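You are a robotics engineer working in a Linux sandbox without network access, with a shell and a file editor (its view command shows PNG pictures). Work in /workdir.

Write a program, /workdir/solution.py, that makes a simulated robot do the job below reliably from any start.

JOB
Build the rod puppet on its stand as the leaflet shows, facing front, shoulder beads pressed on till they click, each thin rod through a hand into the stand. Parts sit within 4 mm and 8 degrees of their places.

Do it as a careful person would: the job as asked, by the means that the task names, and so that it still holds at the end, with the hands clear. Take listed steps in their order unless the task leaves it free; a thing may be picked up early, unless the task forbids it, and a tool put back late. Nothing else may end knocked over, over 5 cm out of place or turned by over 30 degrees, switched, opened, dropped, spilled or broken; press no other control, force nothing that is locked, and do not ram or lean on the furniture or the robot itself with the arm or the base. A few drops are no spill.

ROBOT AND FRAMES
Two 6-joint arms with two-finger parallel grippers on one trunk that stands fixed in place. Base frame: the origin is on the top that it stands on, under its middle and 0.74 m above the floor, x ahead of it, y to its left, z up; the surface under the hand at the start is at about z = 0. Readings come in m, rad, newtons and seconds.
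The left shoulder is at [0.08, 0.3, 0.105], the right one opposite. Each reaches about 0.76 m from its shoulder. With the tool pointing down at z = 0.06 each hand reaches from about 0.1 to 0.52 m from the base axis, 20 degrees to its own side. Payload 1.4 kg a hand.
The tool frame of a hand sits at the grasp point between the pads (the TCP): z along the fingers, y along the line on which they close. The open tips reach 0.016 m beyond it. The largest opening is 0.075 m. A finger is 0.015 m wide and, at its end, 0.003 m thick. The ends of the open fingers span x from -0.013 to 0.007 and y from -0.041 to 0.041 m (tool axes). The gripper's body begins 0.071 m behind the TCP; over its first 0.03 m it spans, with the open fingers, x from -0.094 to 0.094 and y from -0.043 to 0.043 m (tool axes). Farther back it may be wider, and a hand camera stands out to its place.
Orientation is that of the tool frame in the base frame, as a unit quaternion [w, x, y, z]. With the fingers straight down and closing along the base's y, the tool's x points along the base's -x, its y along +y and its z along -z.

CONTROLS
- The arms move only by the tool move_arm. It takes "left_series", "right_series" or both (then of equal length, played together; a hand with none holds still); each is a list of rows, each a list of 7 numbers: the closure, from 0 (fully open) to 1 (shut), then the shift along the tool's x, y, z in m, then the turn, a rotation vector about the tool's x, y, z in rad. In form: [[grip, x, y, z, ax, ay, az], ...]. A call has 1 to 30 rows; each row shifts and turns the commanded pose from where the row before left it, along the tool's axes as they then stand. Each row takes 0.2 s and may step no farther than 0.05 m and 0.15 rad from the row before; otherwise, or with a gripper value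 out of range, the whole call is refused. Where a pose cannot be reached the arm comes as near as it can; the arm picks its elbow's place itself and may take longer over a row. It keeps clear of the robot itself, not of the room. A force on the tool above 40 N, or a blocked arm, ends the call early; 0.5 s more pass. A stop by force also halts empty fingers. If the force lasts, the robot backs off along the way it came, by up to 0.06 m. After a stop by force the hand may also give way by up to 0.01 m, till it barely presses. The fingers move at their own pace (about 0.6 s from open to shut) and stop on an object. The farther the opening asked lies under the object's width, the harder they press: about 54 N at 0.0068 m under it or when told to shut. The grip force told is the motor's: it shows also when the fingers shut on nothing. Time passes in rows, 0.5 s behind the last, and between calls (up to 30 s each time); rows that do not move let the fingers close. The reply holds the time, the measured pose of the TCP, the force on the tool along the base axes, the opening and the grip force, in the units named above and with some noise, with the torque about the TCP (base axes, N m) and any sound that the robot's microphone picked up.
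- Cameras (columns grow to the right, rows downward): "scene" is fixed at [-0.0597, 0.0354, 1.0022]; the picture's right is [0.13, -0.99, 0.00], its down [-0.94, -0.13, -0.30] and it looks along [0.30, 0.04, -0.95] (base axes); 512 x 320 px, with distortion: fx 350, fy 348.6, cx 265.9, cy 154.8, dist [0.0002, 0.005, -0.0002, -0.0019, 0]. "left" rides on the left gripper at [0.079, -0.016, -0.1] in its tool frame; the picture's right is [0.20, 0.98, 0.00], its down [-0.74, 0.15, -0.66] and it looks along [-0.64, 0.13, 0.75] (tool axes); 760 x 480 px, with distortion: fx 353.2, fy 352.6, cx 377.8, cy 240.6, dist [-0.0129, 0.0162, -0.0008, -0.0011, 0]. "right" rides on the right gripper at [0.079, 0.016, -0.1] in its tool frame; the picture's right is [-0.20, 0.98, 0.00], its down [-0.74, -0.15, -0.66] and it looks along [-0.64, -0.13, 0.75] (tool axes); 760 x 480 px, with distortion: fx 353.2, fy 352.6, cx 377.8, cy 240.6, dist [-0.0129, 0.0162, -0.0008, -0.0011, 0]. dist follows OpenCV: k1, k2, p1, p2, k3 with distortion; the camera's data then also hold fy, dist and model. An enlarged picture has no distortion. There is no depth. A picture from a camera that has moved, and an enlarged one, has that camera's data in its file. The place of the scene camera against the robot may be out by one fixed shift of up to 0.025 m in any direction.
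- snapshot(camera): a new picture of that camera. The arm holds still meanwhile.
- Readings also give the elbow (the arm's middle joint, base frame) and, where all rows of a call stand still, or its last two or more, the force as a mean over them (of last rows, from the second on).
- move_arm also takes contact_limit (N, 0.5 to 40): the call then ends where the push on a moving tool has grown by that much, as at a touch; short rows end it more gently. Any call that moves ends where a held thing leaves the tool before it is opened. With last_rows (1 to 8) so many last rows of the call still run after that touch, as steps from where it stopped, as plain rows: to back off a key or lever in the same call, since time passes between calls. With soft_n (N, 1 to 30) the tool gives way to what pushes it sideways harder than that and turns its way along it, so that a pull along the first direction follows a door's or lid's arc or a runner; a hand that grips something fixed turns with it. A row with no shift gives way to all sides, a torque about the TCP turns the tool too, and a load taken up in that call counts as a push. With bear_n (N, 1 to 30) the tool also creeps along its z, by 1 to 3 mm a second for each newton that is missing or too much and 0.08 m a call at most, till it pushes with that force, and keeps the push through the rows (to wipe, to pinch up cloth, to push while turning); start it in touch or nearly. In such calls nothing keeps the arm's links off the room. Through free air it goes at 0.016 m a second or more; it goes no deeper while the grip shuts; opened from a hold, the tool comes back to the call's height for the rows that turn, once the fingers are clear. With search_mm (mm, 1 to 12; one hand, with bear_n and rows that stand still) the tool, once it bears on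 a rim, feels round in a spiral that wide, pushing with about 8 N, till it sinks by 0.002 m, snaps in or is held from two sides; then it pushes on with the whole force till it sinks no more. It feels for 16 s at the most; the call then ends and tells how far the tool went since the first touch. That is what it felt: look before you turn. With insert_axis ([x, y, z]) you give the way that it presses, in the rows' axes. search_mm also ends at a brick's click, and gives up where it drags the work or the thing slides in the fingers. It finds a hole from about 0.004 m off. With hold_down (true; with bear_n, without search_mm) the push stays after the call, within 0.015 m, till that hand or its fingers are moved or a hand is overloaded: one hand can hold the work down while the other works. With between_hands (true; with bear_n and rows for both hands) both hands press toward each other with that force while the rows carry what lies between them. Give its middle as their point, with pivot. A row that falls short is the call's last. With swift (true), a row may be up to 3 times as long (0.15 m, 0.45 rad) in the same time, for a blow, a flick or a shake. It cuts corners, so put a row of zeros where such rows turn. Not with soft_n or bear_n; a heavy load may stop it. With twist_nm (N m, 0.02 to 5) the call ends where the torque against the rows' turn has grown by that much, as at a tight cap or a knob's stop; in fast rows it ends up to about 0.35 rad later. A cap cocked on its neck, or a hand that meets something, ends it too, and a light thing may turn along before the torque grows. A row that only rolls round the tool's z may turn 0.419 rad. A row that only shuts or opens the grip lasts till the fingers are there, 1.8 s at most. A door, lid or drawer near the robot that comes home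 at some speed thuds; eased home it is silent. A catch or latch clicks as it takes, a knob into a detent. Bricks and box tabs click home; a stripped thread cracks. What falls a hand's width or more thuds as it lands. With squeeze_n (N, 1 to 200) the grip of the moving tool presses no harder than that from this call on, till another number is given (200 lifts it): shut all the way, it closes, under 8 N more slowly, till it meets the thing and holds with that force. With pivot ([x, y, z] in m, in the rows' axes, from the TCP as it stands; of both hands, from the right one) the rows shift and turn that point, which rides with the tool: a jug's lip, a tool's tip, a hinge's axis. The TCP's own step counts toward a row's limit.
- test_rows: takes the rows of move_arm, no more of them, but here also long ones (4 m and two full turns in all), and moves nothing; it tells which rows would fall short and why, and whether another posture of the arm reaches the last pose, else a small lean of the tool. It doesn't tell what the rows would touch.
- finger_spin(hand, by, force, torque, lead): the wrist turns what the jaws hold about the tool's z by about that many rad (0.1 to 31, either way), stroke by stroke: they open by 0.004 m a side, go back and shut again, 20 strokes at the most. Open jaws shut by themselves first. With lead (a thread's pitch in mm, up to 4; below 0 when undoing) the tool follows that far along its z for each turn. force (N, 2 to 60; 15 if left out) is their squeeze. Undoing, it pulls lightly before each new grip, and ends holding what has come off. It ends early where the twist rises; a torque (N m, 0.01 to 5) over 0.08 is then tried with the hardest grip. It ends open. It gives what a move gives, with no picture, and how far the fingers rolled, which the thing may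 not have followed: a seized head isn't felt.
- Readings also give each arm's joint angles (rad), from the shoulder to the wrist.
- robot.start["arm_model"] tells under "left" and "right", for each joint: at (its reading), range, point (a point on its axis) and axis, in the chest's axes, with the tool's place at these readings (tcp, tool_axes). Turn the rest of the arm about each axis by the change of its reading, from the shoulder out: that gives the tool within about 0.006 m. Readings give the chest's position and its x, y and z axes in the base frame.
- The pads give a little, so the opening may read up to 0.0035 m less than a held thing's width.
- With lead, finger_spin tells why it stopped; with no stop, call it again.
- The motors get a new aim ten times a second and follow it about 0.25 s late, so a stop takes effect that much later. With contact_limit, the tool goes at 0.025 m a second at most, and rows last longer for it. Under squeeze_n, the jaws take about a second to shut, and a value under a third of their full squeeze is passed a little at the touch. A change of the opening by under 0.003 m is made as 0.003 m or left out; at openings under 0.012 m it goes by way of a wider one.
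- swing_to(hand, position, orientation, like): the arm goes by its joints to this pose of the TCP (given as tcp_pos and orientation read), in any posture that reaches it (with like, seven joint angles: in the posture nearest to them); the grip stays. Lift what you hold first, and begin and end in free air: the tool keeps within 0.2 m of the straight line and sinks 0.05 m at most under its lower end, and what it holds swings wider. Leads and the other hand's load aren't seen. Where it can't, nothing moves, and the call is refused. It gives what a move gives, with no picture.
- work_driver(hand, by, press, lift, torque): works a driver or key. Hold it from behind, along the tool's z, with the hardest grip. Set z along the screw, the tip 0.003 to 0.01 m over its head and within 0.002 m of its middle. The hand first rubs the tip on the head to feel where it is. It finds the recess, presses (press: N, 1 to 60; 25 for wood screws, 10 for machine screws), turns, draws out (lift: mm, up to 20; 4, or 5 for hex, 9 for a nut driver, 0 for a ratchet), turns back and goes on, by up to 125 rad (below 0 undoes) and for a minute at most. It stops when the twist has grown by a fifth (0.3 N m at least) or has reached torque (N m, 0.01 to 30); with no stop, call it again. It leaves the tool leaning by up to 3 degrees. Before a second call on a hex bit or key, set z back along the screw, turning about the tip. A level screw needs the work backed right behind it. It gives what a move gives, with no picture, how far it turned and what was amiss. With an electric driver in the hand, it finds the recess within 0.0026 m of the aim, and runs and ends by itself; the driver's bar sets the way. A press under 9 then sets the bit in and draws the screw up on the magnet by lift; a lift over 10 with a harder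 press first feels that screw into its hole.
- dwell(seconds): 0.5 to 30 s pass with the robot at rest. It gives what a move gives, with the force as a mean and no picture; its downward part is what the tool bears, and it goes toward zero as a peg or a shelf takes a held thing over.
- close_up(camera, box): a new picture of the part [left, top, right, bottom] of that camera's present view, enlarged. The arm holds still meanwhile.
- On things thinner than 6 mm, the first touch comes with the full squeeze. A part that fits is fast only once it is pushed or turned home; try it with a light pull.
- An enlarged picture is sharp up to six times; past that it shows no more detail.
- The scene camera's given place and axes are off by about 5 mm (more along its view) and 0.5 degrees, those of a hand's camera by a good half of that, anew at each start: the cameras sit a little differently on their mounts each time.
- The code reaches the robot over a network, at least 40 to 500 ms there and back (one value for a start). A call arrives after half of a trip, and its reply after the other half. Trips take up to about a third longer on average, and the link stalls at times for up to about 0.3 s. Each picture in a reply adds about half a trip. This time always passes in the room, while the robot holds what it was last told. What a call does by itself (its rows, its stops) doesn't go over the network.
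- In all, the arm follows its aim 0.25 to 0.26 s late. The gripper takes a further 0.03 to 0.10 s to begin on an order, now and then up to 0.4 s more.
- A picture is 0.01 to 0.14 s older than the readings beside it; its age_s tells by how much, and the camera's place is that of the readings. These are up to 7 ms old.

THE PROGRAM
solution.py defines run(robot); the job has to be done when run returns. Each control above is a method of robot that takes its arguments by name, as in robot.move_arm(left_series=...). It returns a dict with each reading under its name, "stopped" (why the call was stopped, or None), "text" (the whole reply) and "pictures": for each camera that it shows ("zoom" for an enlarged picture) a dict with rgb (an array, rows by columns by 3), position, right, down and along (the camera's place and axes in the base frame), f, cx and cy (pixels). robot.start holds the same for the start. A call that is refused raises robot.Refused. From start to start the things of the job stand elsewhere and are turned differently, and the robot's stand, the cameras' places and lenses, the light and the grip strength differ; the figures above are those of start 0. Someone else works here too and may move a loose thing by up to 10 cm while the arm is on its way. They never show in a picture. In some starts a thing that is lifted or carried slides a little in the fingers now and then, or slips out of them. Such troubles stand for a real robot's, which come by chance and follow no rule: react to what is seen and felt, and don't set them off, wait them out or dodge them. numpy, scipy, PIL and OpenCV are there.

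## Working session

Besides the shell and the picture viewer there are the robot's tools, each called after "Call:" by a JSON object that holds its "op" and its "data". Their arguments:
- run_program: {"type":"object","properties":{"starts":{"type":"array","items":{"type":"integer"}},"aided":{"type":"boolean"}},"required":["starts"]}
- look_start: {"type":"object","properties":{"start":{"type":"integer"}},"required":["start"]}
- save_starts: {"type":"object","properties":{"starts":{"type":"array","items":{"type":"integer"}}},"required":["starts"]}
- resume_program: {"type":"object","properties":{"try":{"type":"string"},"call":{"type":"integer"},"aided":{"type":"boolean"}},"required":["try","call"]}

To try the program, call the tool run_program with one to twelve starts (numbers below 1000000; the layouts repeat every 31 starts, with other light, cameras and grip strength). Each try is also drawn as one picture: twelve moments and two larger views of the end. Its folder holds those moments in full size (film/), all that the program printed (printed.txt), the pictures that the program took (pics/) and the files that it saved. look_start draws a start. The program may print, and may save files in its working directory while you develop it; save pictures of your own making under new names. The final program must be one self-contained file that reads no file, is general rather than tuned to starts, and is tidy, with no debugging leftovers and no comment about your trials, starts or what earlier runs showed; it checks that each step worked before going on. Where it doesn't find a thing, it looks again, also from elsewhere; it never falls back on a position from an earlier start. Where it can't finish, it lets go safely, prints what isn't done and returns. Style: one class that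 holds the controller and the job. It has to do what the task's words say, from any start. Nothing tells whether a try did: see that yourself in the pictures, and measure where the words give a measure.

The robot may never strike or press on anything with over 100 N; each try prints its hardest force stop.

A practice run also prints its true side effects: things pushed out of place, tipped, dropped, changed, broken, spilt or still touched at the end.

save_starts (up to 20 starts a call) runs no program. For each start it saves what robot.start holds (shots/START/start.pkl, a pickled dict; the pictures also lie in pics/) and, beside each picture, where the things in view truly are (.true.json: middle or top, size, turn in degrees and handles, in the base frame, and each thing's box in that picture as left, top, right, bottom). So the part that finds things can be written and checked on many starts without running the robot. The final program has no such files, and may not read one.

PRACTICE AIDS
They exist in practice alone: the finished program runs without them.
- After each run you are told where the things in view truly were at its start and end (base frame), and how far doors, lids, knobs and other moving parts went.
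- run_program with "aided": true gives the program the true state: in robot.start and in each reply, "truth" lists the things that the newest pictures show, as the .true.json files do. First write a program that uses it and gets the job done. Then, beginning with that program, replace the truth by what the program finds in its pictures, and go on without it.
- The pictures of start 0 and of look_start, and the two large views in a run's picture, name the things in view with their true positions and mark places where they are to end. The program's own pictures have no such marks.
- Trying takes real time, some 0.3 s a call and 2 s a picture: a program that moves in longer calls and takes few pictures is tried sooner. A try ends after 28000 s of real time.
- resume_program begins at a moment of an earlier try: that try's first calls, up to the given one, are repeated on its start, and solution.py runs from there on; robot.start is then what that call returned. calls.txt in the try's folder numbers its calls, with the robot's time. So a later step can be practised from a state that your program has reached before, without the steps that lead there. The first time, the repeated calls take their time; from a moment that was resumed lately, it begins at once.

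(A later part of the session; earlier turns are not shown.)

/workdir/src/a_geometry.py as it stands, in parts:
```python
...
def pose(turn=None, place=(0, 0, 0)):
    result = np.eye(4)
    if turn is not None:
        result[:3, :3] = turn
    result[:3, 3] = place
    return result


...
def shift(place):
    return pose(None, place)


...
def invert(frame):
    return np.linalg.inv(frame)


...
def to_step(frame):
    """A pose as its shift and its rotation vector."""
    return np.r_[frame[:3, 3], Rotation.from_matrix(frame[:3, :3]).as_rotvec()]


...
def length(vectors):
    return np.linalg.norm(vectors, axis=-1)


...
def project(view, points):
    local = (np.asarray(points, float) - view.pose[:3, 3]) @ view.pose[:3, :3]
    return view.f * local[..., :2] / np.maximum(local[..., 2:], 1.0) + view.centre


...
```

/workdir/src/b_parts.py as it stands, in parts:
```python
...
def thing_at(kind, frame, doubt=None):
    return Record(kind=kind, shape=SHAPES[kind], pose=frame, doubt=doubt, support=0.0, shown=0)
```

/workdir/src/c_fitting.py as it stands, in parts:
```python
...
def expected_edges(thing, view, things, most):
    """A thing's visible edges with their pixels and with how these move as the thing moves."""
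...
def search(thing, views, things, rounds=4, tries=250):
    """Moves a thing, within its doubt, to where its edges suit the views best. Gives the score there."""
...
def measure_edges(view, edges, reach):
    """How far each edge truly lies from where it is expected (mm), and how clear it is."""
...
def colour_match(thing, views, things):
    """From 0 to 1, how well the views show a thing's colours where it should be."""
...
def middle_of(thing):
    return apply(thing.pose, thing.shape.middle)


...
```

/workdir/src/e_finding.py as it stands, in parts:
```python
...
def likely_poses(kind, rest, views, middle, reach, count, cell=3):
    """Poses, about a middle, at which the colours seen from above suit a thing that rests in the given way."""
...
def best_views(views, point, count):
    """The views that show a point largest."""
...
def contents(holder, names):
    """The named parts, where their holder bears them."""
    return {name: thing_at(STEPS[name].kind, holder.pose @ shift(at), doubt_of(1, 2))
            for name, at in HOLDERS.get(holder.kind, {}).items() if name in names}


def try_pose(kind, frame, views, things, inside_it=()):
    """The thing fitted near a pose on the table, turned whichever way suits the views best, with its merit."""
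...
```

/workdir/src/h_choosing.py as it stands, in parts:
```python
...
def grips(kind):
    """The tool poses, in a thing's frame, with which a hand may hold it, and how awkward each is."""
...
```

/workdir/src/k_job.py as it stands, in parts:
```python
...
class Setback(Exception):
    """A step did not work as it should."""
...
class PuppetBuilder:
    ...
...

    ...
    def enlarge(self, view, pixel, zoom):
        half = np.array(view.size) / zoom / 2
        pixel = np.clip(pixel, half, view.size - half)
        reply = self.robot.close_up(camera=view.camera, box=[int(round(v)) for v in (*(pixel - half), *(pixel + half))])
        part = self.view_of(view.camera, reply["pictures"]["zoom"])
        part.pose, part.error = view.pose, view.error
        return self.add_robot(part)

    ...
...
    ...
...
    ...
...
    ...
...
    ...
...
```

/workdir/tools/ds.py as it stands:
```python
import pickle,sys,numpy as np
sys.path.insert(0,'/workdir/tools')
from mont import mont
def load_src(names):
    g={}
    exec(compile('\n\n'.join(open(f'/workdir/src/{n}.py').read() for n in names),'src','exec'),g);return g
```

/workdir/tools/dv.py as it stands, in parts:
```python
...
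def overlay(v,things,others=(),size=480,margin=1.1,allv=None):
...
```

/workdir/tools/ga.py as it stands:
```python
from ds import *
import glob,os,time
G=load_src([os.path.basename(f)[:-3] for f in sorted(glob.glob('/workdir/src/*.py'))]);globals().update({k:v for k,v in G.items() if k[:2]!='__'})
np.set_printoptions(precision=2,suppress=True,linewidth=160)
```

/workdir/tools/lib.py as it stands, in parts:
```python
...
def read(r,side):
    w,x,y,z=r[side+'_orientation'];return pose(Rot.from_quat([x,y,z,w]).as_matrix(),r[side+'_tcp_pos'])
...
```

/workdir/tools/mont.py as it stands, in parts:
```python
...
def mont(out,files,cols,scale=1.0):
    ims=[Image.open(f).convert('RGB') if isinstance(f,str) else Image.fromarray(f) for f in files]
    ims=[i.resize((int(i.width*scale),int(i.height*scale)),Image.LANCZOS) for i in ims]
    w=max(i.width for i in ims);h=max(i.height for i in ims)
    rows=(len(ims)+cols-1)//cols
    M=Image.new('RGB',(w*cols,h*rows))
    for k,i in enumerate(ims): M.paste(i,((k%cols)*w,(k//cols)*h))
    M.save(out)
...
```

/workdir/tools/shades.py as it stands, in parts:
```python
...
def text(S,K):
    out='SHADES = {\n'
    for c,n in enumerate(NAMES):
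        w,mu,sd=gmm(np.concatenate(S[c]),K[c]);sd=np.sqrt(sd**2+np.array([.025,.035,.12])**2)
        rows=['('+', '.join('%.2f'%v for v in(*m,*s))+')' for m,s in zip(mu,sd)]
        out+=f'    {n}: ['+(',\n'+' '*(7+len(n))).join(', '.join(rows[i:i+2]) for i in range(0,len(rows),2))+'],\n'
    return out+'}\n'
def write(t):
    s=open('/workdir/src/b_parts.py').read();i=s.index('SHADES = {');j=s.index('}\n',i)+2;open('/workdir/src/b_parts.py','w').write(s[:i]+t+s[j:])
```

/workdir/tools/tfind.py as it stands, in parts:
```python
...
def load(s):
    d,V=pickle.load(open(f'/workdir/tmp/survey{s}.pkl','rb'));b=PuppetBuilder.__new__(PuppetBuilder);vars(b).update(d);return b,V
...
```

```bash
    normals = edges.normals[length(edges.points - point) < reach]
    floor = np.hypot(0.1, 0.4 * length(point - view.pose[:3, 3]) / view.f)
    return np.linalg.inv(np.linalg.inv(normals.T @ normals / 0.6 ** 2 + 1e-4 * np.eye(3)) + floor ** 2 * np.eye(3))


def vagueness(knowledge):
    """How uncertain the places of some things are against each other, in mm; their heights count less."""
    return np.sqrt(np.diag(np.linalg.inv(knowledge + np.eye(3) / 9).sum(0)) @ [1, 1, 0.2])
''')

s=open('src/k_job.py').read()
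s=s.replace("[(-0.4, -0.55, 1.75, 1.45, 0, 0), (-0.65, -0.3, 1.7, 1.4, 0.5, 1.8), (-0.7, -0.4, 1.7, 1.45, 0.1, 0.7)","[(-0.38, -0.5, 1.7, 1.45, 0, 0), (-0.65, -0.3, 1.7, 1.4, 0.5, 1.8), (-0.7, -0.3, 1.6, 1.45, 0.1, 0.7)").replace("(-0.7, -0.4, 1.7, 1.4, -0.3, -1.6)","(-0.7, -0.3, 1.6, 1.4, -0.3, -1.6)")
s=s.replace("[6, 17, 17, 13, 13, 12]","[5, 14, 17, 17, 11, 9]")
s=s.replace('''1000 * reply[arm.side + "_opening"]
''','''1000 * reply[arm.side + "_opening"]
            if arm.held:
                arm.held.pose = arm.tool @ arm.grip
''')
s=s.replace('''        self.chart = np.zeros(MAP_SIZE, np.float32)
''','''        self.chart, self.chance = np.zeros(MAP_SIZE, np.float32), np.random.default_rng(0)
        self.stored, self.built = {name for parts in HOLDERS.values() for name in parts}, []
''')
s=s.replace("def glide(self, arm, tool, pace=5.0, **options):","def glide(self, arm, tool, pace=5.0, learning=0.3):").replace("commands[-1]], **options)","commands[-1]])").replace("def play(self, arm, postures, **options):","def play(self, arm, postures):").replace("rows}, **options))","rows}))")
s=s.replace('''            arm.lag[int(way[-1, j] > 0), j] = np.clip(arm.command[j] - arm.joints[j], -2.5 * FRICTION[j], 2.5 * FRICTION[j])
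        return reply
''','''            which = int(way[-1, j] > 0), j
            arm.lag[which] += learning * np.clip(arm.command[j] - arm.joints[j] - arm.lag[which], -0.01, 0.01)
        return reply

    def around(self, *left_out):
        return self.room + [thing for thing in self.things.values() if all(thing is not other for other in left_out)]

    def obstacles(self, arm, *left_out):
        other = self.other(arm)
        return self.around(arm.held, *left_out) + [other.turret] + arm_things(other, other.joints, other.opening)

    def travel(self, arm, goal, also=()):
        """Takes an arm to a posture by a way that keeps clear of everything."""
        things = self.obstacles(arm) + list(also)
        load = apply(arm.grip, thing_balls(arm.held)) if arm.held else ()
        way = find_way(arm.joints, goal, lambda joints, enough: arm_clearance(arm, joints, arm.opening, things, enough, load))
        if way is None:
            raise Setback(f"the {arm.side} arm finds no clear way")
        self.sweep(arm, way)

    def park(self, arm):
        if np.abs(arm.joints - arm.rest).max() > 0.05:
            self.travel(arm, arm.rest)
        if arm.lost:
            self.regain(arm)

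    def open_to(self, arm, opening):
        arm.closure = float(np.clip(1 - opening / WIDEST, 0, 1))
        self.play(arm, [arm.joints + arm.lag.mean(0)] * 3)
''')
s=s.replace('''            calibrate(arm)
            arm.tool = tool_at(arm, arm.joints)
''','''            calibrate(arm)
            self.trim(arm, view)

    def trim(self, arm, view):
        """Takes out what is left of the tool's error near a located view, as far as that view can be trusted."""
        tool = invert(arm.mount)[:3, 3]
        slopes = view.pose[:3, :3] @ np.c_[np.eye(3), np.cross(np.eye(3), tool).T]
        trust = np.linalg.inv(np.eye(3) + slopes @ view.doubt @ slopes.T / 0.4 ** 2)
        arm.footing = shift(trust @ (apply(view.pose, tool) - tool_at(arm, view.joints)[:3, 3])) @ arm.footing
        arm.tool = tool_at(arm, arm.joints)
''')
s+='''
    def outlook(self, camera, postures, point, reach):
        """What an enlarged picture of a point's surroundings would be like, with the arms in these postures."""
        robot = [part for arm, joints in zip(self.arms, postures) for part in arm_things(arm, joints, arm.opening)]
        view = Record(**{**vars(self.scene), "robot": robot})
        for arm, joints in zip(self.arms, postures):
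            if arm.side == camera:
                vars(view).update(vars(arm.lens), camera=camera, error=1.2, pose=tool_at(arm, joints) @ arm.mount)
        zoom = np.clip(view.size[1] / (2 * reach) * length(point - view.pose[:3, 3]) / view.f, 1.5, 6)
        half = np.array(view.size) / zoom / 2
        pixel = np.clip(project(view, point), half, view.size - half)
        return Record(**{**vars(view), "f": view.f * zoom, "centre": (view.centre - pixel + half) * zoom,
                         "order": (view, pixel, zoom)})

    def observe(self, things, point, reach, wanted, scouts, also=()):
        """Enlarged views that show the things near a point well enough. The scouts may move to get them."""
        others, views, known = self.around(), [], np.zeros((len(things), 3, 3))

        def option(camera, joints=None):
            postures = [joints if arm.side == camera and joints is not None else arm.joints for arm in self.arms]
            view = self.outlook(camera, postures, point, reach)
            gain = np.array([edge_knowledge(thing, view, others, point, 0.8 * reach) for thing in things])
            return Record(camera=camera, joints=joints, order=view.order, gain=gain)

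        def take(choice):
            views.append(self.enlarge(*choice.order))
            known[:] += choice.gain

        for choice in sorted(map(option, [*SIDES, "scene"]), key=lambda choice: vagueness(choice.gain)):
            if vagueness(known) > 0.6 * wanted and vagueness(known + choice.gain) < 0.88 * vagueness(known):
                take(choice)
        for _ in range(2):
            if vagueness(known) < wanted:
                break
            choices = []
            for arm in scouts:
                postures = viewpoints(arm, point, self.obstacles(arm) + list(also), 0.7, self.chance)
                choices += [(arm, option(arm.side, joints)) for joints in postures[:120:2 * len(scouts)]]
            choices.sort(key=lambda entry: vagueness(known + entry[1].gain) + 0.01 * length(entry[1].joints - entry[0].joints))
            for arm, choice in choices[:4]:
                with contextlib.suppress(NoWay):
                    self.travel(arm, choice.joints)
                    take(option(arm.side))
                    break
        return views

    # ------------------------------------------------------------ finding

    def free_room(self, places):
        """How far places on the table lie from everything known, and from the border of the working area."""
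        points = np.c_[np.reshape(places, (-1, 2)), np.full(len(places), 10)]
        things = self.around() + [arm.turret for arm in self.arms]
        gaps = np.min([gap_to_shape(thing.shape, apply(invert(thing.pose), points)) for thing in things], 0)
        if "stand" not in self.things:
            return np.minimum(gaps, 350 - length(points[:, :2] - TABLE_MIDDLE))
        local = apply(invert(self.things["stand"].pose), points)[:, :2]
        return np.minimum(gaps, np.minimum(local - WORK_LOW, WORK_HIGH - local).min(1))

    def find(self, name, views):
        """Looks for a thing on the table in the views. Tells whether it is there."""
        kind, others = STEPS[name].kind if name in STEPS else name, self.around()
        frames = likely_poses(kind, np.eye(4), views, TABLE_MIDDLE, TABLE_REACH, 60)
        frames = [frame for frame, room in zip(frames, self.free_room([frame[:2, 3] for frame in frames])) if room > 5]
        trials = [try_pose(kind, frame, views, others, self.stored) for frame in frames[:4]]
        thing = max(trials, key=lambda trial: trial.merit, default=None)
        if thing and 0.08 < thing.merit < 0.3:
            closer = self.observe([thing], middle_of(thing), thing.shape.radius + 20, 0.5, [])
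            thing = try_pose(kind, thing.pose, closer + views, others, self.stored)
        if not thing or thing.merit < 0.22:
            return False
        self.things[name], parts = thing, contents(thing, self.stored)
        self.things.update(parts)
        fit(list(parts.values()), best_views(views, middle_of(thing), 6), self.around())
        return True

    def lay_out_room(self, views):
        """Finds the stand, notes what is fixed around it, and picks a place of rest for each arm."""
        for arm in self.arms:
            arm.turret = Record(shape=TURRET, pose=arm.footing @ shift(arm_base(arm.side) * [1, 1, 0]))
        self.seek(["stand"], views)
        stand = self.things["stand"].pose
        self.room += [Record(shape=shape([], [solid]), pose=stand) for solid in SURROUNDINGS]
        self.room.append(thing_at("leaflet", stand @ shift(LEAFLET_FOOT)))
        for arm in self.arms:
            postures = FOLDED + np.outer(np.linspace(-1.3, 1.3, 27), np.eye(6)[0])
            far = np.minimum(length(tool_at(arm, postures)[:, :2, 3] - stand[:2, 3]), 280)
            gaps = arm_clearance(arm, postures, WIDEST, self.room, 50)
            arm.rest = postures[np.argmax(far + 10 * gaps - 60 * np.abs(postures[:, 0]))]

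    def explore(self, views):
        """A new view, from high up, of the part of the table that the views so far show least."""
        points = np.array(list(itertools.product(range(0, 660, 30), range(-690, 700, 30), [10])), float)
        near = np.min([length(points - arm_base(side)) for side in SIDES], 0) < 560
        points, others = points[near & (self.free_room(points[:, :2]) > 10)], self.around()

        def shown(view):
            lines = points - view.pose[:3, 3]
            free = hit_things(others + view.robot, view.pose[:3, 3], unit(lines))[0] > length(lines)
            return free * inside(view, project(view, points), 15) * np.minimum(view.f / length(lines), 1.2) ** 2

        need = np.exp(-sum(map(shown, views), np.zeros(len(points))))
        tallest = 70 if "main rod" in self.things else 180
        unknown = [Record(shape=shape([], [box((130, 900), (-900, 900), (0, tallest), GREY)]), pose=np.eye(4))]
        choices = []
        for point in self.chance.choice(points, 6, p=need / need.sum()):
            arm = self.arms[int(point[1] < 0)]
            for joints in viewpoints(arm, point, self.obstacles(arm) + unknown, 3, self.chance)[:60:3]:
                view = self.outlook(arm.side, [joints if a is arm else a.joints for a in self.arms], point, 100).order[0]
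                choices.append((need @ shown(view), arm, joints))
        for _, arm, joints in sorted(choices, key=lambda choice: -choice[0])[:5]:
            with contextlib.suppress(NoWay):
                self.travel(arm, joints, unknown)
                view = self.snapshot(arm)
                if view.located:
                    extend_map(self.chart, view, 0.6)
                return [view]
        return []

    def seek(self, names, views):
        """Finds the things, looking from elsewhere for as long as some are missing."""
        for _ in range(10):
            names = [name for name in names if not self.find(name, views)]
            if not names:
                return
            views += self.explore(views)
        raise Setback("not found: " + ", ".join(names))

    def face_torso(self, views):
        """Settles which side of the torso is its front."""
        torso = self.things["torso"]
        mark = chest_mark(torso, views, self.around())
        for _ in range(4):
            if abs(mark) > 0.7:
                break
            arm = self.arms[int(torso.pose[1, 3] < 0)]
            postures = viewpoints(arm, middle_of(torso), self.obstacles(arm), 1, self.chance)
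            lines = (tool_at(arm, postures) @ arm.mount)[:, :3, 3] - middle_of(torso)
            self.travel(arm, postures[np.argmax(np.minimum(np.abs(unit(lines) @ torso.pose[:3, 0]), 0.8))])
            view = self.snapshot(arm)
            view = self.enlarge(view, project(view, middle_of(torso)), 2.5)
            align(view, torso, self.around())
            mark += chest_mark(torso, [view], self.around())
        if mark < 0:
            torso.pose = torso.pose @ upright(0, 0, np.pi)

    # ------------------------------------------------------------ planning

    def seat_of(self, name):
        """The pose in which a part sits when it is home."""
        step, stand = STEPS[name], self.things["stand"].pose
        frame, yaw = self.things[step.parent].pose @ shift(step.seat), yaw_of(stand)
        if name in HAND_HOLES:
            x, y, _ = apply(stand, HAND_HOLES[name]) - frame[:3, 3]
            yaw = np.arctan2(y, x) - np.arctan2(HAND_RING[1] * np.sign(step.seat[1]), HAND_RING[0])
        return turned_to(frame, yaw)

    def fitting_strokes(self, arm, name, tools):
        """For each grip: the cost of fitting a part with it, the part's yaw, and how far above its seat to let go."""
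        step, seat = STEPS[name], self.seat_of(name)
        drops = np.array([0, 3, 6, 10, 16, 24] if step.depth > 80 else [0])
        others = self.obstacles(arm, self.things[name])
        options = [best_strokes(arm, step.kind, [shift(drop * UP) @ seat], tools, entry_height(name) + HOVER - drop,
                                grip_width(step.kind) + 8, others) for drop in drops]
        costs = np.array([option.costs[0] for option in options]) + 0.4 * drops[:, None]
        return Record(costs=costs.min(0), drops=drops[costs.argmin(0)],
                      yaws=[yaw_of(options[best].poses[0, k]) for k, best in enumerate(costs.argmin(0))])

    def table_strokes(self, arm, thing, frames, tools):
        return best_strokes(arm, thing.kind, frames, tools, approach_height(thing.kind), grip_width(thing.kind) + 22,
                            self.obstacles(arm, thing))

    def free_spots(self, thing):
        """Poses in which a thing could stand freely on the table, mostly within the reach of both arms."""
        places = self.chance.uniform((120, -450), (520, 450), (600, 2))
        spans = np.array([length(places - arm_base(side)[:2]) for side in SIDES])
        merit = np.minimum(self.free_room(places), 90) - 0.2 * np.maximum(spans.max(0) - 400, 0)
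        merit[(self.free_room(places) < 50) | (spans.min(0) < 170)] = -np.inf
        spots = [thing.pose[:2, 3]] if thing.pose[2, 3] < 3 else []
        while len(spots) < 12 and np.isfinite(merit.max()):
            spots.append(places[merit.argmax()])
            merit[length(places - spots[-1]) < 60] = -np.inf
        yaws = [0] if thing.kind in ROUND else np.radians(np.arange(0, 360, 30))
        return np.array([upright(*spot, yaw) for spot in spots for yaw in yaws])

    def plan(self, name):
        """How to take a part: either to fit it, or to stand it where an arm can then take it for fitting."""
        thing, plans = self.things[name], []
        tools, awkward = grips(thing.kind)
        takes = [self.table_strokes(arm, thing, [thing.pose], tools) for arm in self.arms]
        fits = [self.fitting_strokes(arm, name, tools).costs + awkward for arm in self.arms]
        for arm, take, costs in zip(self.arms, takes, fits):
            k = np.argmin(take.costs[0] + 2 * costs)
            plans.append(Record(cost=take.costs[0, k] + 2 * costs[k], arm=arm, grip=tools[k], start=take.poses[0, k], spot=None))
        if min(plan.cost for plan in plans) > 2 * np.min(fits) + DETOUR and thing.kind in FREE_STANDING:
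            spots = self.free_spots(thing)
            onward = np.full(len(spots), np.inf)
            for arm, costs in zip(self.arms, fits):
                good = np.argsort(costs)[:12]
                onward = np.minimum(onward, (self.table_strokes(arm, thing, spots, tools[good]).costs + 2 * costs[good]).min(1))
            spots, onward = spots[np.argsort(onward)[:24]], np.sort(onward)[:24]
            for arm, take in zip(self.arms, takes):
                good = np.argsort(take.costs[0] + awkward)[:8 if thing.kind in ROUND else 60]
                put = self.table_strokes(arm, thing, spots, tools[good])
                costs = take.costs[0, good] + awkward[good] + put.costs + onward[:, None]
                m, k = np.unravel_index(costs.argmin(), costs.shape)
                plans.append(Record(cost=costs[m, k], arm=arm, grip=tools[good[k]], start=take.poses[0, good[k]],
                                    spot=put.poses[m, k]))
        plan = min(plans, key=lambda plan: plan.cost)
        if np.isinf(plan.cost):
            raise Setback(f"no arm can take the {name}")
        return plan

    # ------------------------------------------------------------ handling

    def inspect(self, arm, thing, slide):
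        """Sees, with the hand's own camera, exactly where a thing below the hand is."""
        point = apply(thing.pose, HOLDS[thing.kind][0][-1] * UP)
        view = self.snapshot(arm)
        views = [self.enlarge(view, project(view, point), 1.8)]
        if thing.pose[2, 3] < 3:
            thing.doubt = sliding_doubt(thing, slide, 2 * slide)
        else:
            thing.doubt = doubt_of((slide, slide, 0.5), (0.7, 0.7, 3), invert(thing.pose) @ pose(thing.pose[:3, :3], point))
        fit([thing], views, self.around())
        if thing.support * colour_match(thing, views, self.around()) < 0.15:
            raise Missing(f"the {thing.kind} is not where it was")

    def pick(self, name, plan):
        thing, arm = self.things[name], plan.arm
        thing.pose, width, height = plan.start, grip_width(thing.kind), approach_height(thing.kind)
        self.open_to(arm, width + 22)
        self.travel(arm, joints_for(arm, shift(height * UP) @ thing.pose @ plan.grip))
        self.inspect(arm, thing, 2.5)
        self.glide(arm, shift(8 * UP) @ thing.pose @ plan.grip, 8)
        self.inspect(arm, thing, 1)
        for _ in range(3):
            self.glide(arm, thing.pose @ plan.grip, 3)
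            if length((arm.tool - thing.pose @ plan.grip)[:3, 3]) < 1.1:
                break
        self.open_to(arm, 0)
        if not width - 7 < arm.opening < width + 5:
            raise Missing(f"the fingers did not close on the {name}")
        arm.held, arm.grip = thing, invert(arm.tool) @ thing.pose
        arm.grip[1, 3] -= apply(arm.grip, apply(plan.grip, PAD))[1]
        self.stored.discard(name)
        lifted = arm.tool
        for rise in (12, 24, height):
            self.glide(arm, shift(rise * UP) @ lifted, learning=0)
        self.check_grip(arm)

    def check_grip(self, arm):
        if arm.opening < max(grip_width(arm.held.kind) - 12, 3):
            kind, arm.held = arm.held.kind, None
            raise Missing(f"the {kind} has slipped out of the fingers")

    def fit_held(self, arm, views, partners=()):
        """Fits the held thing, and those it is to meet, to the views; searches wider if it has slid in the fingers."""
        thing, movers = arm.held, [*partners, arm.held]
        priors, pads, results = [(t.pose, t.doubt) for t in movers], invert(arm.grip) @ shift(PAD), []
        for slide, swivel in ((1.5, 1.5), (4, 7), (8, 14)):
            for mover, prior in zip(movers, priors):
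                mover.pose, mover.doubt = prior
            thing.doubt = doubt_of((slide, 1.5, slide), (0.7, swivel, 0.7), pads) + doubt_of(0, (0, 0, 2 * swivel))
            fit(movers, views, self.around())
            results.append((thing.support - 0.01 * slide, [dict(vars(mover)) for mover in movers]))
            if thing.support > 0.42:
                break
        for mover, state in zip(movers, max(results, key=lambda result: result[0])[1]):
            vars(mover).update(state)
        if thing.support < 0.2:
            raise Setback(f"the {thing.kind} is not seen in the hand")
        arm.grip = invert(arm.tool) @ thing.pose

    def look_at_load(self, arm):
        self.check_grip(arm)
        outlook = self.outlook(arm.side, [a.joints for a in self.arms], apply(arm.tool, PAD) - 15 * UP, 60)
        self.fit_held(arm, [self.enlarge(*outlook.order)])

    def carry(self, arm, frame, height, pace=5.0, learning=0.3):
        """Moves the held thing to a height on a frame's axis. Gives where its foot then is in that frame."""
        self.glide(arm, frame @ shift(height * UP) @ invert(arm.grip), pace, learning)
        self.check_grip(arm)
        return apply(invert(frame), arm.held.pose[:3, 3])

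    def let_go(self, arm, rise):
        arm.held, low = None, arm.tool
        self.open_to(arm, arm.opening + 12)
        self.glide(arm, shift(min(rise, 15) * UP) @ low)
        self.glide(arm, shift(rise * UP) @ low, 10)

    def stand_down(self, arm, spot):
        """Stands the held thing on the table."""
        thing, height = arm.held, approach_height(arm.held.kind)
        self.travel(arm, joints_for(arm, shift(height * UP) @ spot @ invert(arm.grip)))
        self.snapshot(arm)
        self.look_at_load(arm)
        self.carry(arm, spot, 6, 8)
        self.carry(arm, spot, -2, 2.5, 0)
        thing.pose = upright(*thing.pose[:2, 3], yaw_of(thing.pose))
        self.let_go(arm, height)
        self.inspect(arm, thing, 2.5)

    def measure(self, arm, parent, mouth, depth):
        """Sees the held thing against the mouth (a point of the parent) that it is to enter."""
        path = joints_for(arm, np.array([shift(-down * UP) @ arm.tool for down in np.linspace(0, depth + HOVER, 4)]))
        swept = [part for joints in path[joint_room(path) > -0.5] for part in arm_things(arm, joints, WIDEST)]
        point = (apply(parent.pose, mouth) + arm.held.pose[:3, 3]) / 2
        views = self.observe([parent, arm.held], point, 55, 0.55, [self.other(arm)], swept)
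        for view in views:
            align(view, parent, self.around())
        parent.doubt = doubt_of(0.3, 0.1) if parent.kind == "stand" else doubt_of((1, 1, 0.4), (1, 1, 2), shift(mouth))
        self.fit_held(arm, views, [parent])
        if parent.support < 0.2:
            raise Setback(f"the {parent.kind} is not seen")

    def engage(self, arm, parent, mouth, yaw, depth, bite):
        """Brings the held thing's foot a little way into, or onto, the parent's mouth. Gives the frame there."""
        for attempt in range(6):
            self.measure(arm, parent, mouth, depth)
            frame = turned_to(parent.pose @ shift(mouth), yaw)
            if apply(invert(frame), arm.held.pose[:3, 3])[2] > 11:
                self.carry(arm, frame, 7)
                continue
            for height in (4, 3, 2.5, 2, 2):
                foot = self.carry(arm, frame, height, 2.5)
                if length(foot[:2]) < 0.7 and foot[2] < 4:
                    break
            for height in (-bite, -bite - 3):
                if self.carry(arm, frame, height, 2, 0)[2] < 1.8 - bite:
                    return frame
            self.carry(arm, frame, 7, learning=0)
        raise Setback(f"the {arm.held.kind} does not go onto the {parent.kind}")

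    def lower(self, arm, frame, depth):
        """Slides the held thing down a frame's axis, for as long as it follows."""
        reached = apply(invert(frame), arm.held.pose[:3, 3])[2]
        while reached > 1 - depth:
            before, reached = reached, self.carry(arm, frame, max(reached - 12, -depth - 1.5), 4, 0)[2]
            if before - reached < 1:
                break
        if reached > 3 - depth:
            raise Setback(f"the {arm.held.kind} sticks on its way down")

    def press(self, arm, frame, depth):
        """Presses the held bead down, harder and harder, until it clicks."""
        for beyond in range(0, 30, 3):
            reply = self.glide(arm, frame @ shift(-(depth + beyond) * UP) @ invert(arm.grip), 30, 0)
            if "click" in reply["text"]:
                return
        raise Setback("the bead does not click")

    def mount(self, arm, name):
        """Puts the held part in its place on the puppet."""
        step, parent = STEPS[name], self.things[STEPS[name].parent]
        self.look_at_load(arm)
        stroke = self.fitting_strokes(arm, name, invert(arm.grip)[None])
        if np.isinf(stroke.costs[0]):
            raise Setback(f"the {name} cannot be fitted as it is held")
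        yaw, drop = stroke.yaws[0], stroke.drops[0]
        above = turned_to(self.seat_of(name), yaw) @ shift((entry_height(name) + HOVER) * UP)
        self.travel(arm, joints_for(arm, above @ invert(arm.grip)))
        if name in THREADED_ARMS:
            ring = HAND_RING * [1, np.sign(step.seat[1]), 1]
            frame = self.engage(arm, self.things[THREADED_ARMS[name]], ring, yaw, entry_height(name), 6)
            self.lower(arm, frame, 14)
            self.lower(arm, turned_to(self.seat_of(name), yaw), -step.depth - 9)
        frame = self.engage(arm, parent, step.seat + step.depth * UP, yaw, step.depth, 3.5 if step.kind == "bead" else 5.5)
        if step.kind == "bead":
            self.press(arm, frame, step.depth)
        else:
            self.lower(arm, frame, step.depth - drop)
        arm.held.pose = turned_to(self.seat_of(name), yaw_of(arm.held.pose))
        self.let_go(arm, step.depth - drop + HOVER)

    def is_home(self, name):
        """Looks whether a part sits in its place."""
        thing, step = self.things[name], STEPS[name]
        top = apply(thing.pose, max(HOLDS[thing.kind][2] - 25, 5) * UP)
        views = self.observe([thing], top, 70, 0.9, self.arms)
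        thing.doubt = doubt_of((1, 1, 1.5), (1, 1, 5))
        fit([thing], views, self.around())
        error = to_step(invert(self.seat_of(name)) @ thing.pose)
        return thing.support > 0.2 and length(error[:3]) < 3 and (thing.kind in ROUND or length(error[3:]) < 0.1)

    def add_part(self, name):
        for _ in range(3):
            for arm in self.arms:
                self.park(arm)
            plan = self.plan(name)
            self.pick(name, plan)
            if plan.spot is not None:
                self.stand_down(plan.arm, plan.spot)
                continue
            self.mount(plan.arm, name)
            if not self.is_home(name):
                raise Setback(f"the {name} does not sit in its place")
            self.built.append(name)
            return

    def look_around(self):
        views = self.survey()
        self.lay_out_room(views)
        self.seek([*HOLDERS, *LOOSE_PARTS], views)
        self.face_torso(views)
'''
s=s.replace('''    """A step did not work as it should."""
''','''    """A step did not work as it should."""


class NoWay(Setback):
    """An arm cannot get where it should; it has not moved."""


class Missing(Setback):
    """A thing is not where it was taken to be."""


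def turned_to(frame, yaw):
    """A nearly upright frame, spun about its own axis to face this way."""
    return frame @ upright(0, 0, yaw - yaw_of(frame))


def entry_height(name):
    """How far above its seat a part first meets the puppet."""
    return 108 if name in THREADED_ARMS else STEPS[name].depth
''').replace('raise Setback(f"the {arm.side} arm finds no','raise NoWay(f"the {arm.side} arm finds no').replace('raise Setback("out of reach")','raise NoWay(f"the {arm.side} arm does not reach that far")')
s=s.replace('''

class Setback''','''
FOLDED = np.array([0, -0.6, 1.75, 1.45, 0, 0])
LOOSE_PARTS = ["skirt", "torso", "head", "crown", "sash", "collar", "first bead", "second bead"]
FREE_STANDING = {STEPS[name].kind for name in LOOSE_PARTS}
DETOUR = 6


class Setback''',1).replace("])\n\nFOLDED","])\nFOLDED")
open('src/k_job.py','w').write(s)
sub('src/a_geometry.py','import functools','import contextlib\nimport functools')
E
cat > tools/tplan.py <<'E'
from tfind import *
for s in map(int,sys.argv[1:]):
    b,V=load(s);b.chance=np.random.default_rng(0);b.stored={n for p in HOLDERS.values() for n in p};b.built=[]
    b.observe=lambda *a,**k:[]
    t0=time.time();b.lay_out_room(V);ref,_=pickle.load(open(f'/workdir/tmp/things{s}.pkl','rb'));o=''
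    for n in ['stand',*HOLDERS,*LOOSE_PARTS]:
        if n=='stand' or b.find(n,V):
            t=b.things[n];r=[to_step(invert(u.pose)@t.pose) for u in ref if u.kind==t.kind];r=min(r,key=lambda e:length(e[:3])) if r else np.full(6,99)
            o+=' %s %d'%(n[:3],100*t.merit)+(' !d%d,%d'%(length(r[:3]),np.degrees(r[5])) if length(r[:3])>2 or (t.kind not in ROUND|{'torso'} and abs(r[5])>.05) else '')
            if n=='torso': o+=' mark %.1f'%(chest_mark(t,V,b.around())*np.cos(r[5]));t.pose=t.pose@upright(0,0,-r[5])
        else: o+=' %s MISSING'%n[:3]
    print(s,'%.0fs'%(time.time()-t0),o,[round(a.rest[0],1) for a in b.arms],flush=True)
    for a in b.arms: a.joints=a.command=a.rest
    del b.observe
    pickle.dump(vars(b),open(f'/workdir/tmp/world{s}.pkl','wb'))
E
export OPENBLAS_NUM_THREADS=1; (python tools/tplan.py 0 1 2 3 4 5 > tmp/o1 2>&1 &  python tools/tplan.py 6 7 8 9 10 13 > tmp/o2 2>&1; wait); cat tmp/o1 tmp/o2 | sed 's/np.float64//g'
```

```text
0 25s  sta 50 rod 65 arm 63 ski 49 tor 36 mark 2.4 hea 51 cro 28 sas 68 col 57 fir MISSING sec MISSING [(0.0), (0.0)]
1 24s  sta 43 rod 64 arm 62 ski 49 tor 42 mark 0.0 hea 52 cro 27 sas 73 col 57 fir MISSING sec MISSING [(0.0), (-0.8)]
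2 20s  sta 50 rod 64 arm 41 ski 44 tor 46 mark 2.3 hea 42 cro 26 sas 60 col 59 fir 41 sec MISSING [(0.0), (-0.8)]
3 26s  sta 47 rod 68 arm 65 ski 45 tor 30 mark 0.5 hea 48 cro 30 sas 78 col 55 fir MISSING sec MISSING [(0.3), (-0.1)]
4 25s  sta 48 rod 65 arm 65 ski 66 tor 44 mark 0.0 hea 48 cro 32 sas 66 col 61 fir MISSING sec MISSING [(0.0), (0.0)]
5 25s  sta 47 rod 59 arm 63 ski 49 tor 44 mark 0.5 hea 48 cro 25 sas 64 col 51 fir 34 sec 29 [(0.0), (0.0)]
6 25s  sta 51 rod 65 arm 56 ski 48 tor 40 mark 0.5 hea 51 cro MISSING sas 61 col 61 fir 25 !d184,89 sec MISSING [(0.0), (0.0)]
7 27s  sta 49 rod 64 arm 58 ski 44 tor 39 mark -0.1 hea 48 cro MISSING sas 78 col 43 fir MISSING sec MISSING [(0.0), (0.0)]
8 23s  sta 51 rod 64 arm 61 ski 45 tor 39 mark 0.8 hea 41 cro 23 sas 67 col 49 fir MISSING sec MISSING [(0.0), (0.0)]
9 25s  sta 52 rod 65 arm 68 ski 43 tor 33 mark 0.0 hea 54 cro 24 sas 66 col 54 fir 42 sec 40 [(0.0), (-0.6)]
10 21s  sta 48 rod MISSING arm 67 ski 43 tor 53 mark 0.9 hea 49 cro 27 sas 73 col 61 fir 50 sec 35 [(0.0), (0.0)]
13 25s  sta 49 rod 63 arm 57 ski 55 tor 30 mark 0.0 hea 65 cro 31 sas 55 col 37 fir 22 sec MISSING [(0.0), (0.0)]
```

```bash
cd /workdir && cat > tmp/t.py <<'E'
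import sys;sys.path.insert(0,'/workdir/tools')
from dv import overlay
from tfind import *
ims=[]
for s,k in ((0,'bead'),(8,'bead'),(13,'bead'),(5,'bead'),(6,'crown'),(7,'crown'),(9,'crown'),(8,'crown')):
    b,V=load(s);th,_=pickle.load(open(f'/workdir/tmp/things{s}.pkl','rb'))
    for t in [t for t in th if t.kind==k]:
        vs=best_views(V,middle_of(t),5);o=''
        for v in vs:
            e=expected_edges(t,v,th,260)
            if e: o+=' %.1f:%d/%d'%(e.scale.mean(),100*measure_edges(v,e,.6)[1].mean(),100*colour_match(t,[v],[]))
        print(s,k,o)
        ims+=[overlay(v,[t],th,190,1.3) for v in vs[:2 if k=='crown' else 1]]
mont('/workdir/tmp/m.png',ims,8)
b,V=load(10);w=pickle.load(open('/workdir/tmp/world10.pkl','rb'));vars(b).update(w);th,_=pickle.load(open(f'/workdir/tmp/things10.pkl','rb'));t=[t for t in th if t.kind=='rod holder'][0]
F=likely_poses('rod holder',np.eye(4),V,TABLE_MIDDLE,TABLE_REACH,60)
for f,r in zip(F[:14],b.free_room([f[:2,3] for f in F])):
    if r>5: u=try_pose('rod holder',f,V,b.around(),b.stored);print(to_step(invert(t.pose)@f)[[0,1,5]],to_step(invert(t.pose)@u.pose)[[0,1,5]],u.merit)
E
OPENBLAS_NUM_THREADS=1 python tmp/t.py
```

```text
0 bead  1.2:10/70 1.0:29/73 0.8:13/55
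0 bead  1.2:10/71 1.0:29/70 0.8:15/59 0.5:61/65
8 bead  1.2:30/75 1.2:29/78 1.3:24/73 1.0:7/52 0.8:7/70
8 bead  1.3:21/75 1.0:29/69 0.8:21/62
13 bead  1.2:25/71 1.2:31/71 1.2:36/76 1.1:18/70
13 bead  1.2:31/78 1.1:7/64
5 bead  1.3:34/79 0.7:65/64 1.0:71/73 0.4:35/27 0.6:62/64
5 bead  1.3:33/79 0.8:70/53 0.9:70/71 0.4:10/5 0.6:54/41
6 crown  1.3:22/70 1.3:33/76 1.2:16/53 1.0:18/53 0.8:18/67
7 crown  1.4:24/69 1.0:23/70 0.9:17/64 0.8:23/72 0.8:10/66
9 crown  1.3:29/80 1.8:38/78 1.0:17/58 0.9:15/63 0.8:30/56
8 crown  1.2:28/81 0.7:27/58 0.9:35/63 0.4:35/44 0.6:34/49
[ 33.2  167.49  -0.26] [  1.18 164.69  -0.02] 0.14037365561448303
[ 3.36 -8.39  3.05] [0.03 0.2  0.  ] 0.6019583881550538
[13.07 57.3  -0.17] [-0.12 39.85  0.  ] 0.2886305129188525
[ 46.3  -61.73  -1.13] [ 44.49 -50.08  -1.08] 0.24007951743380349
[-42.34 -25.61  -1.13] [-34.24 -37.45   1.83] 0.15677911251938986
[ 22.78 122.99  -0.26] [  0.09 113.65   3.14] 0.21921750435574422
[ 37.08 -26.8   -1.48] [ 33.54 -29.08  -1.45] 0.23099664056751093
[-36.94 -73.4    1.31] [-74.86 -75.59   1.57] 0.35824208971820065
[ -44.55 -754.12   -0.35] [ -45.32 -761.88   -0.35] 0.08884192389330223
```

View /workdir/tmp/m.png

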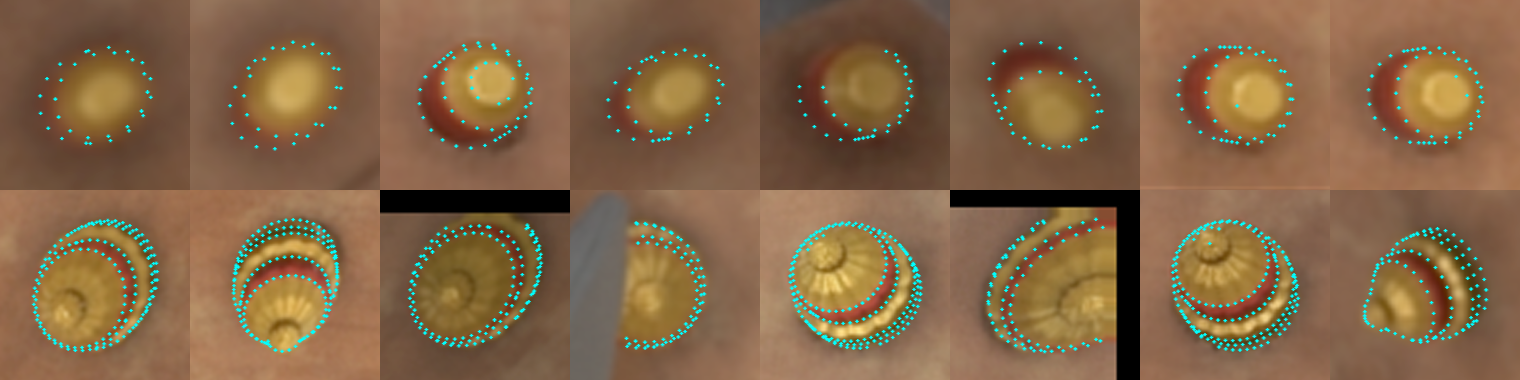

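```bash
cd /workdir && cat > tools/ed.py <<'E'
def sub(f,a,b):
    f='/workdir/src/'+f+'.py';s=open(f).read();assert a in s,a;open(f,'w').write(s.replace(a,b,1))
def redef(f,text):
    "replace the def (method or function) of the same name by the text"
    import re
    f='/workdir/src/'+f+'.py';s=open(f).read();text=text.strip('\n')+'\n'
    ind,name=re.search(r'^( *)def (\w+)\(',text,re.M).groups()
    m=re.search(r'^%sdef %s\(.*\n(?:\n*%s +\S.*\n)*'%(ind,name,ind),s,re.M);assert m,name
    open(f,'w').write(s[:m.start()]+text+s[m.end():])
E
cd tools && python - <<'E'
from ed import *
redef('k_job','''
    def find(self, name, views):
        """Looks for a thing on the table in the views and notes it. Gives the likeliest fit, good enough or not."""
        kind, others, best = STEPS[name].kind if name in STEPS else name, self.around(), None
        enough = 0.22 if name in STEPS else 0.4
        frames = likely_poses(kind, np.eye(4), views, TABLE_MIDDLE, TABLE_REACH, 60)
        rooms = self.free_room([frame[:2, 3] for frame in frames])
        for frame in [frame for frame, room in zip(frames, rooms) if room > 5][:4 if name in STEPS else 10]:
            trial = try_pose(kind, frame, views, others, self.stored)
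            best = trial if not best or trial.merit > best.merit else best
            if best.merit > enough + 0.12:
                break
        if best and best.merit > enough:
            self.things[name], parts = best, contents(best, self.stored)
            self.things.update(parts)
            fit(list(parts.values()), best_views(views, middle_of(best), 6), self.around())
        return best
''')
redef('k_job','''
    def seek(self, names, views):
        """Finds the things, looking closer and from elsewhere for as long as some are missing."""
        checked = []
        for turn in range(14):
            fits = {name: self.find(name, views) for name in names}
            names = [name for name in names if name not in self.things]
            if not names:
                return
            hunches = [middle_of(fits[name]) for name in names if fits[name] and fits[name].merit > 0.08]
            hunches = [hunch for hunch in hunches if turn % 3 < 2 and sum(length(hunch - c) < 20 for c in checked) < 2]
            checked += hunches[:1]
            views += self.explore(views, hunches[:1])
        raise Setback("not found: " + ", ".join(names))
''')
sub('k_job','''    def explore(self, views):
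        """A new view, from high up, of the part of the table that the views so far show least."""''','''    def explore(self, views, hunches):
        """New views, from high up, of the places of the hunches, or else of what the views so far show least."""''')
sub('k_job','''        points, others = points[near & (self.free_room(points[:, :2]) > 10)], self.around()
''','''        points = np.array(hunches) if hunches else points[near & (self.free_room(points[:, :2]) > 10)]
        others = self.around()
''')
sub('k_job','''                return [view]
''','''                return [view] + [self.enlarge(view, project(view, hunch), 2) for hunch in hunches]
''')
sub('k_job','if abs(mark) > 0.7:','if abs(mark) > 1.2:')
E
cat > tplan2.py <<'E'
from tfind import *
def tilt(T): return np.degrees(np.arcsin(T[2,0]))
def world(s):
    b=PuppetBuilder.__new__(PuppetBuilder);vars(b).update(pickle.load(open(f'/workdir/tmp/world{s}.pkl','rb')));ref,_=pickle.load(open(f'/workdir/tmp/things{s}.pkl','rb'))
    for n in [*HOLDERS,*LOOSE_PARTS]:
        if n not in b.things:
            k=STEPS[n].kind if n in STEPS else n
            c=[u for u in ref if u.kind==k and b.free_room([u.pose[:2,3]])[0]>5]
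            b.things[n]=thing_at(k,c[0].pose if c else next(P for P in (b.things['stand'].pose@shift([*b.chance.uniform((50,200),(250,400)),0]) for _ in range(99)) if b.free_room([P[:2,3]])[0]>25));b.things.update(contents(b.things[n],b.stored))
    for t in b.things.values(): t.shape=SHAPES[t.kind]
    return b
if __name__=='__main__':
  for s in map(int,sys.argv[1:]):
    b=world(s);o='';t0=time.time()
    for n in STEPS:
        t=b.things[n];o+=' | '+n[:4]
        try:
            for _ in range(3):
                p=b.plan(n);o+=' %s%d:%.0f'%(p.arm.side[0],tilt(p.grip),p.cost)
                if p.spot is None:
                    d=b.fitting_strokes(p.arm,n,p.grip[None]).drops[0];o+=' drop%d'%d if d else '';break
                t.pose=p.spot
        except Setback as e: o+=' FAIL'
        t.pose=b.seat_of(n)
    print(s,'%.0fs'%(time.time()-t0),o,flush=True)
E
cd ..; export OPENBLAS_NUM_THREADS=1; python -c "
import sys;sys.path.insert(0,'tools')
from ga import *
print({k:(len(grips(k)[0]),np.degrees(np.arcsin(grips(k)[0][:,2,0])).min().round(),np.degrees(np.arcsin(grips(k)[0][:,2,0])).max().round()) for k in HOLDS})" | sed 's/np.float64//g'
(python tools/tplan2.py 0 1 2 3 4 5 > tmp/o1 2>&1 &  python tools/tplan2.py 6 7 8 9 10 13 > tmp/o2 2>&1; wait); cat tmp/o1 tmp/o2
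```

```text
{'main rod': (57, (-72.0), (36.0)), 'thin rod': (19, (-72.0), (36.0)), 'skirt': (57, (-72.0), (36.0)), 'sash': (19, (-72.0), (36.0)), 'torso': (38, (-72.0), (36.0)), 'red arm': (188, (-72.0), (36.0)), 'blue arm': (188, (-72.0), (36.0)), 'bead': (19, (-72.0), (36.0)), 'collar': (19, (-72.0), (36.0)), 'head': (456, (-72.0), (36.0)), 'crown': (19, (-72.0), (36.0))}
0 8s  | main r-35:5 | skir l-59:6 | sash l-48:6 | tors l-53:7 | red  r-42:5 | blue r-35:5 | firs r-35:5 | seco r-35:4 | coll l-35:4 | head l-24:7 l-48:5 | crow l-42:5 | firs r-53:6 | seco r-42:4
1 6s  | main r-29:3 | skir r-59:6 | sash r-48:5 | tors FAIL | red  r-24:5 | blue r29:7 | firs r-18:5 | seco r-29:3 | coll r-35:4 | head r-53:6 | crow r-42:5 | firs r-53:5 | seco r-48:4
2 6s  | main r-35:4 | skir r-59:6 | sash r-48:6 | tors FAIL | red  l-66:9 | blue FAIL | firs r-35:4 | seco r-35:4 | coll r-35:4 | head r-48:6 | crow r-42:5 | firs r-53:5 | seco r-48:4
3 6s  | main l-48:6 | skir l-59:6 | sash l-48:6 | tors FAIL | red  l-59:7 | blue r-48:6 | firs l-42:7 | seco l-35:5 | coll l-35:4 | head l-59:7 | crow l-42:5 | firs l-48:5 | seco r-42:6
4 7s  | main r-29:4 | skir l-59:6 | sash r-48:6 | tors l-12:7 r-48:5 | red  r-24:5 | blue r-18:11 | firs r-29:4 | seco r-29:4 | coll r-35:4 | head r-42:5 | crow l-42:7 | firs r-53:5 | seco r-42:4
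5 7s  | main r-42:5 | skir l-59:6 | sash r-48:6 | tors l-6:7 l-42:5 | red  l-60:10 | blue r-59:8 | firs r-35:5 | seco r-35:5 | coll r-42:4 | head l-48:5 | crow l-42:5 | firs r-48:5 | seco r-48:5
6 7s  | main r-35:5 | skir l-59:6 | sash l-48:6 | tors l-35:10 r-48:6 | red  r-42:5 | blue r-35:5 | firs r-42:5 | seco r-35:4 | coll l-35:4 | head l-42:5 | crow l-42:5 | firs r-59:6 | seco r-42:5
7 6s  | main r-35:5 | skir l-59:6 | sash l-48:7 | tors l-53:8 | red  r-42:5 | blue l-48:7 | firs r-35:5 | seco r-35:4 | coll l-35:4 | head l-53:6 | crow l-42:5 | firs r-53:6 | seco r-42:4
8 7s  | main r-35:6 | skir l-59:6 | sash l-48:6 | tors l-18:8 r-48:6 | red  r-48:5 | blue r-42:5 | firs r-42:5 | seco r-35:5 | coll l-35:5 | head l-48:5 | crow l-42:6 | firs r-59:6 | seco r-42:5
9 7s  | main r-35:4 | skir r-59:5 | sash l-48:8 | tors r-24:9 l-53:7 | red  r-59:8 | blue FAIL | firs r-35:4 | seco r-35:4 | coll r-42:4 | head l-59:7 | crow r-42:5 | firs r-48:5 | seco r-48:5
10 7s  | main r-35:4 | skir l-59:6 | sash l-48:7 | tors FAIL | red  r-35:6 | blue r-29:6 | firs r-35:4 | seco r-29:4 | coll l-35:5 | head r-48:5 | crow l-42:6 | firs r-53:5 | seco r-42:4
13 7s  | main r-35:5 | skir l-59:6 | sash l-48:6 | tors l-12:7 r-48:5 | red  l-42:5 | blue l-48:6 | firs r-35:5 | seco r-35:4 | coll l-35:4 | head l-42:5 | crow l-42:5 | firs r-53:6 | seco r-42:5
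```

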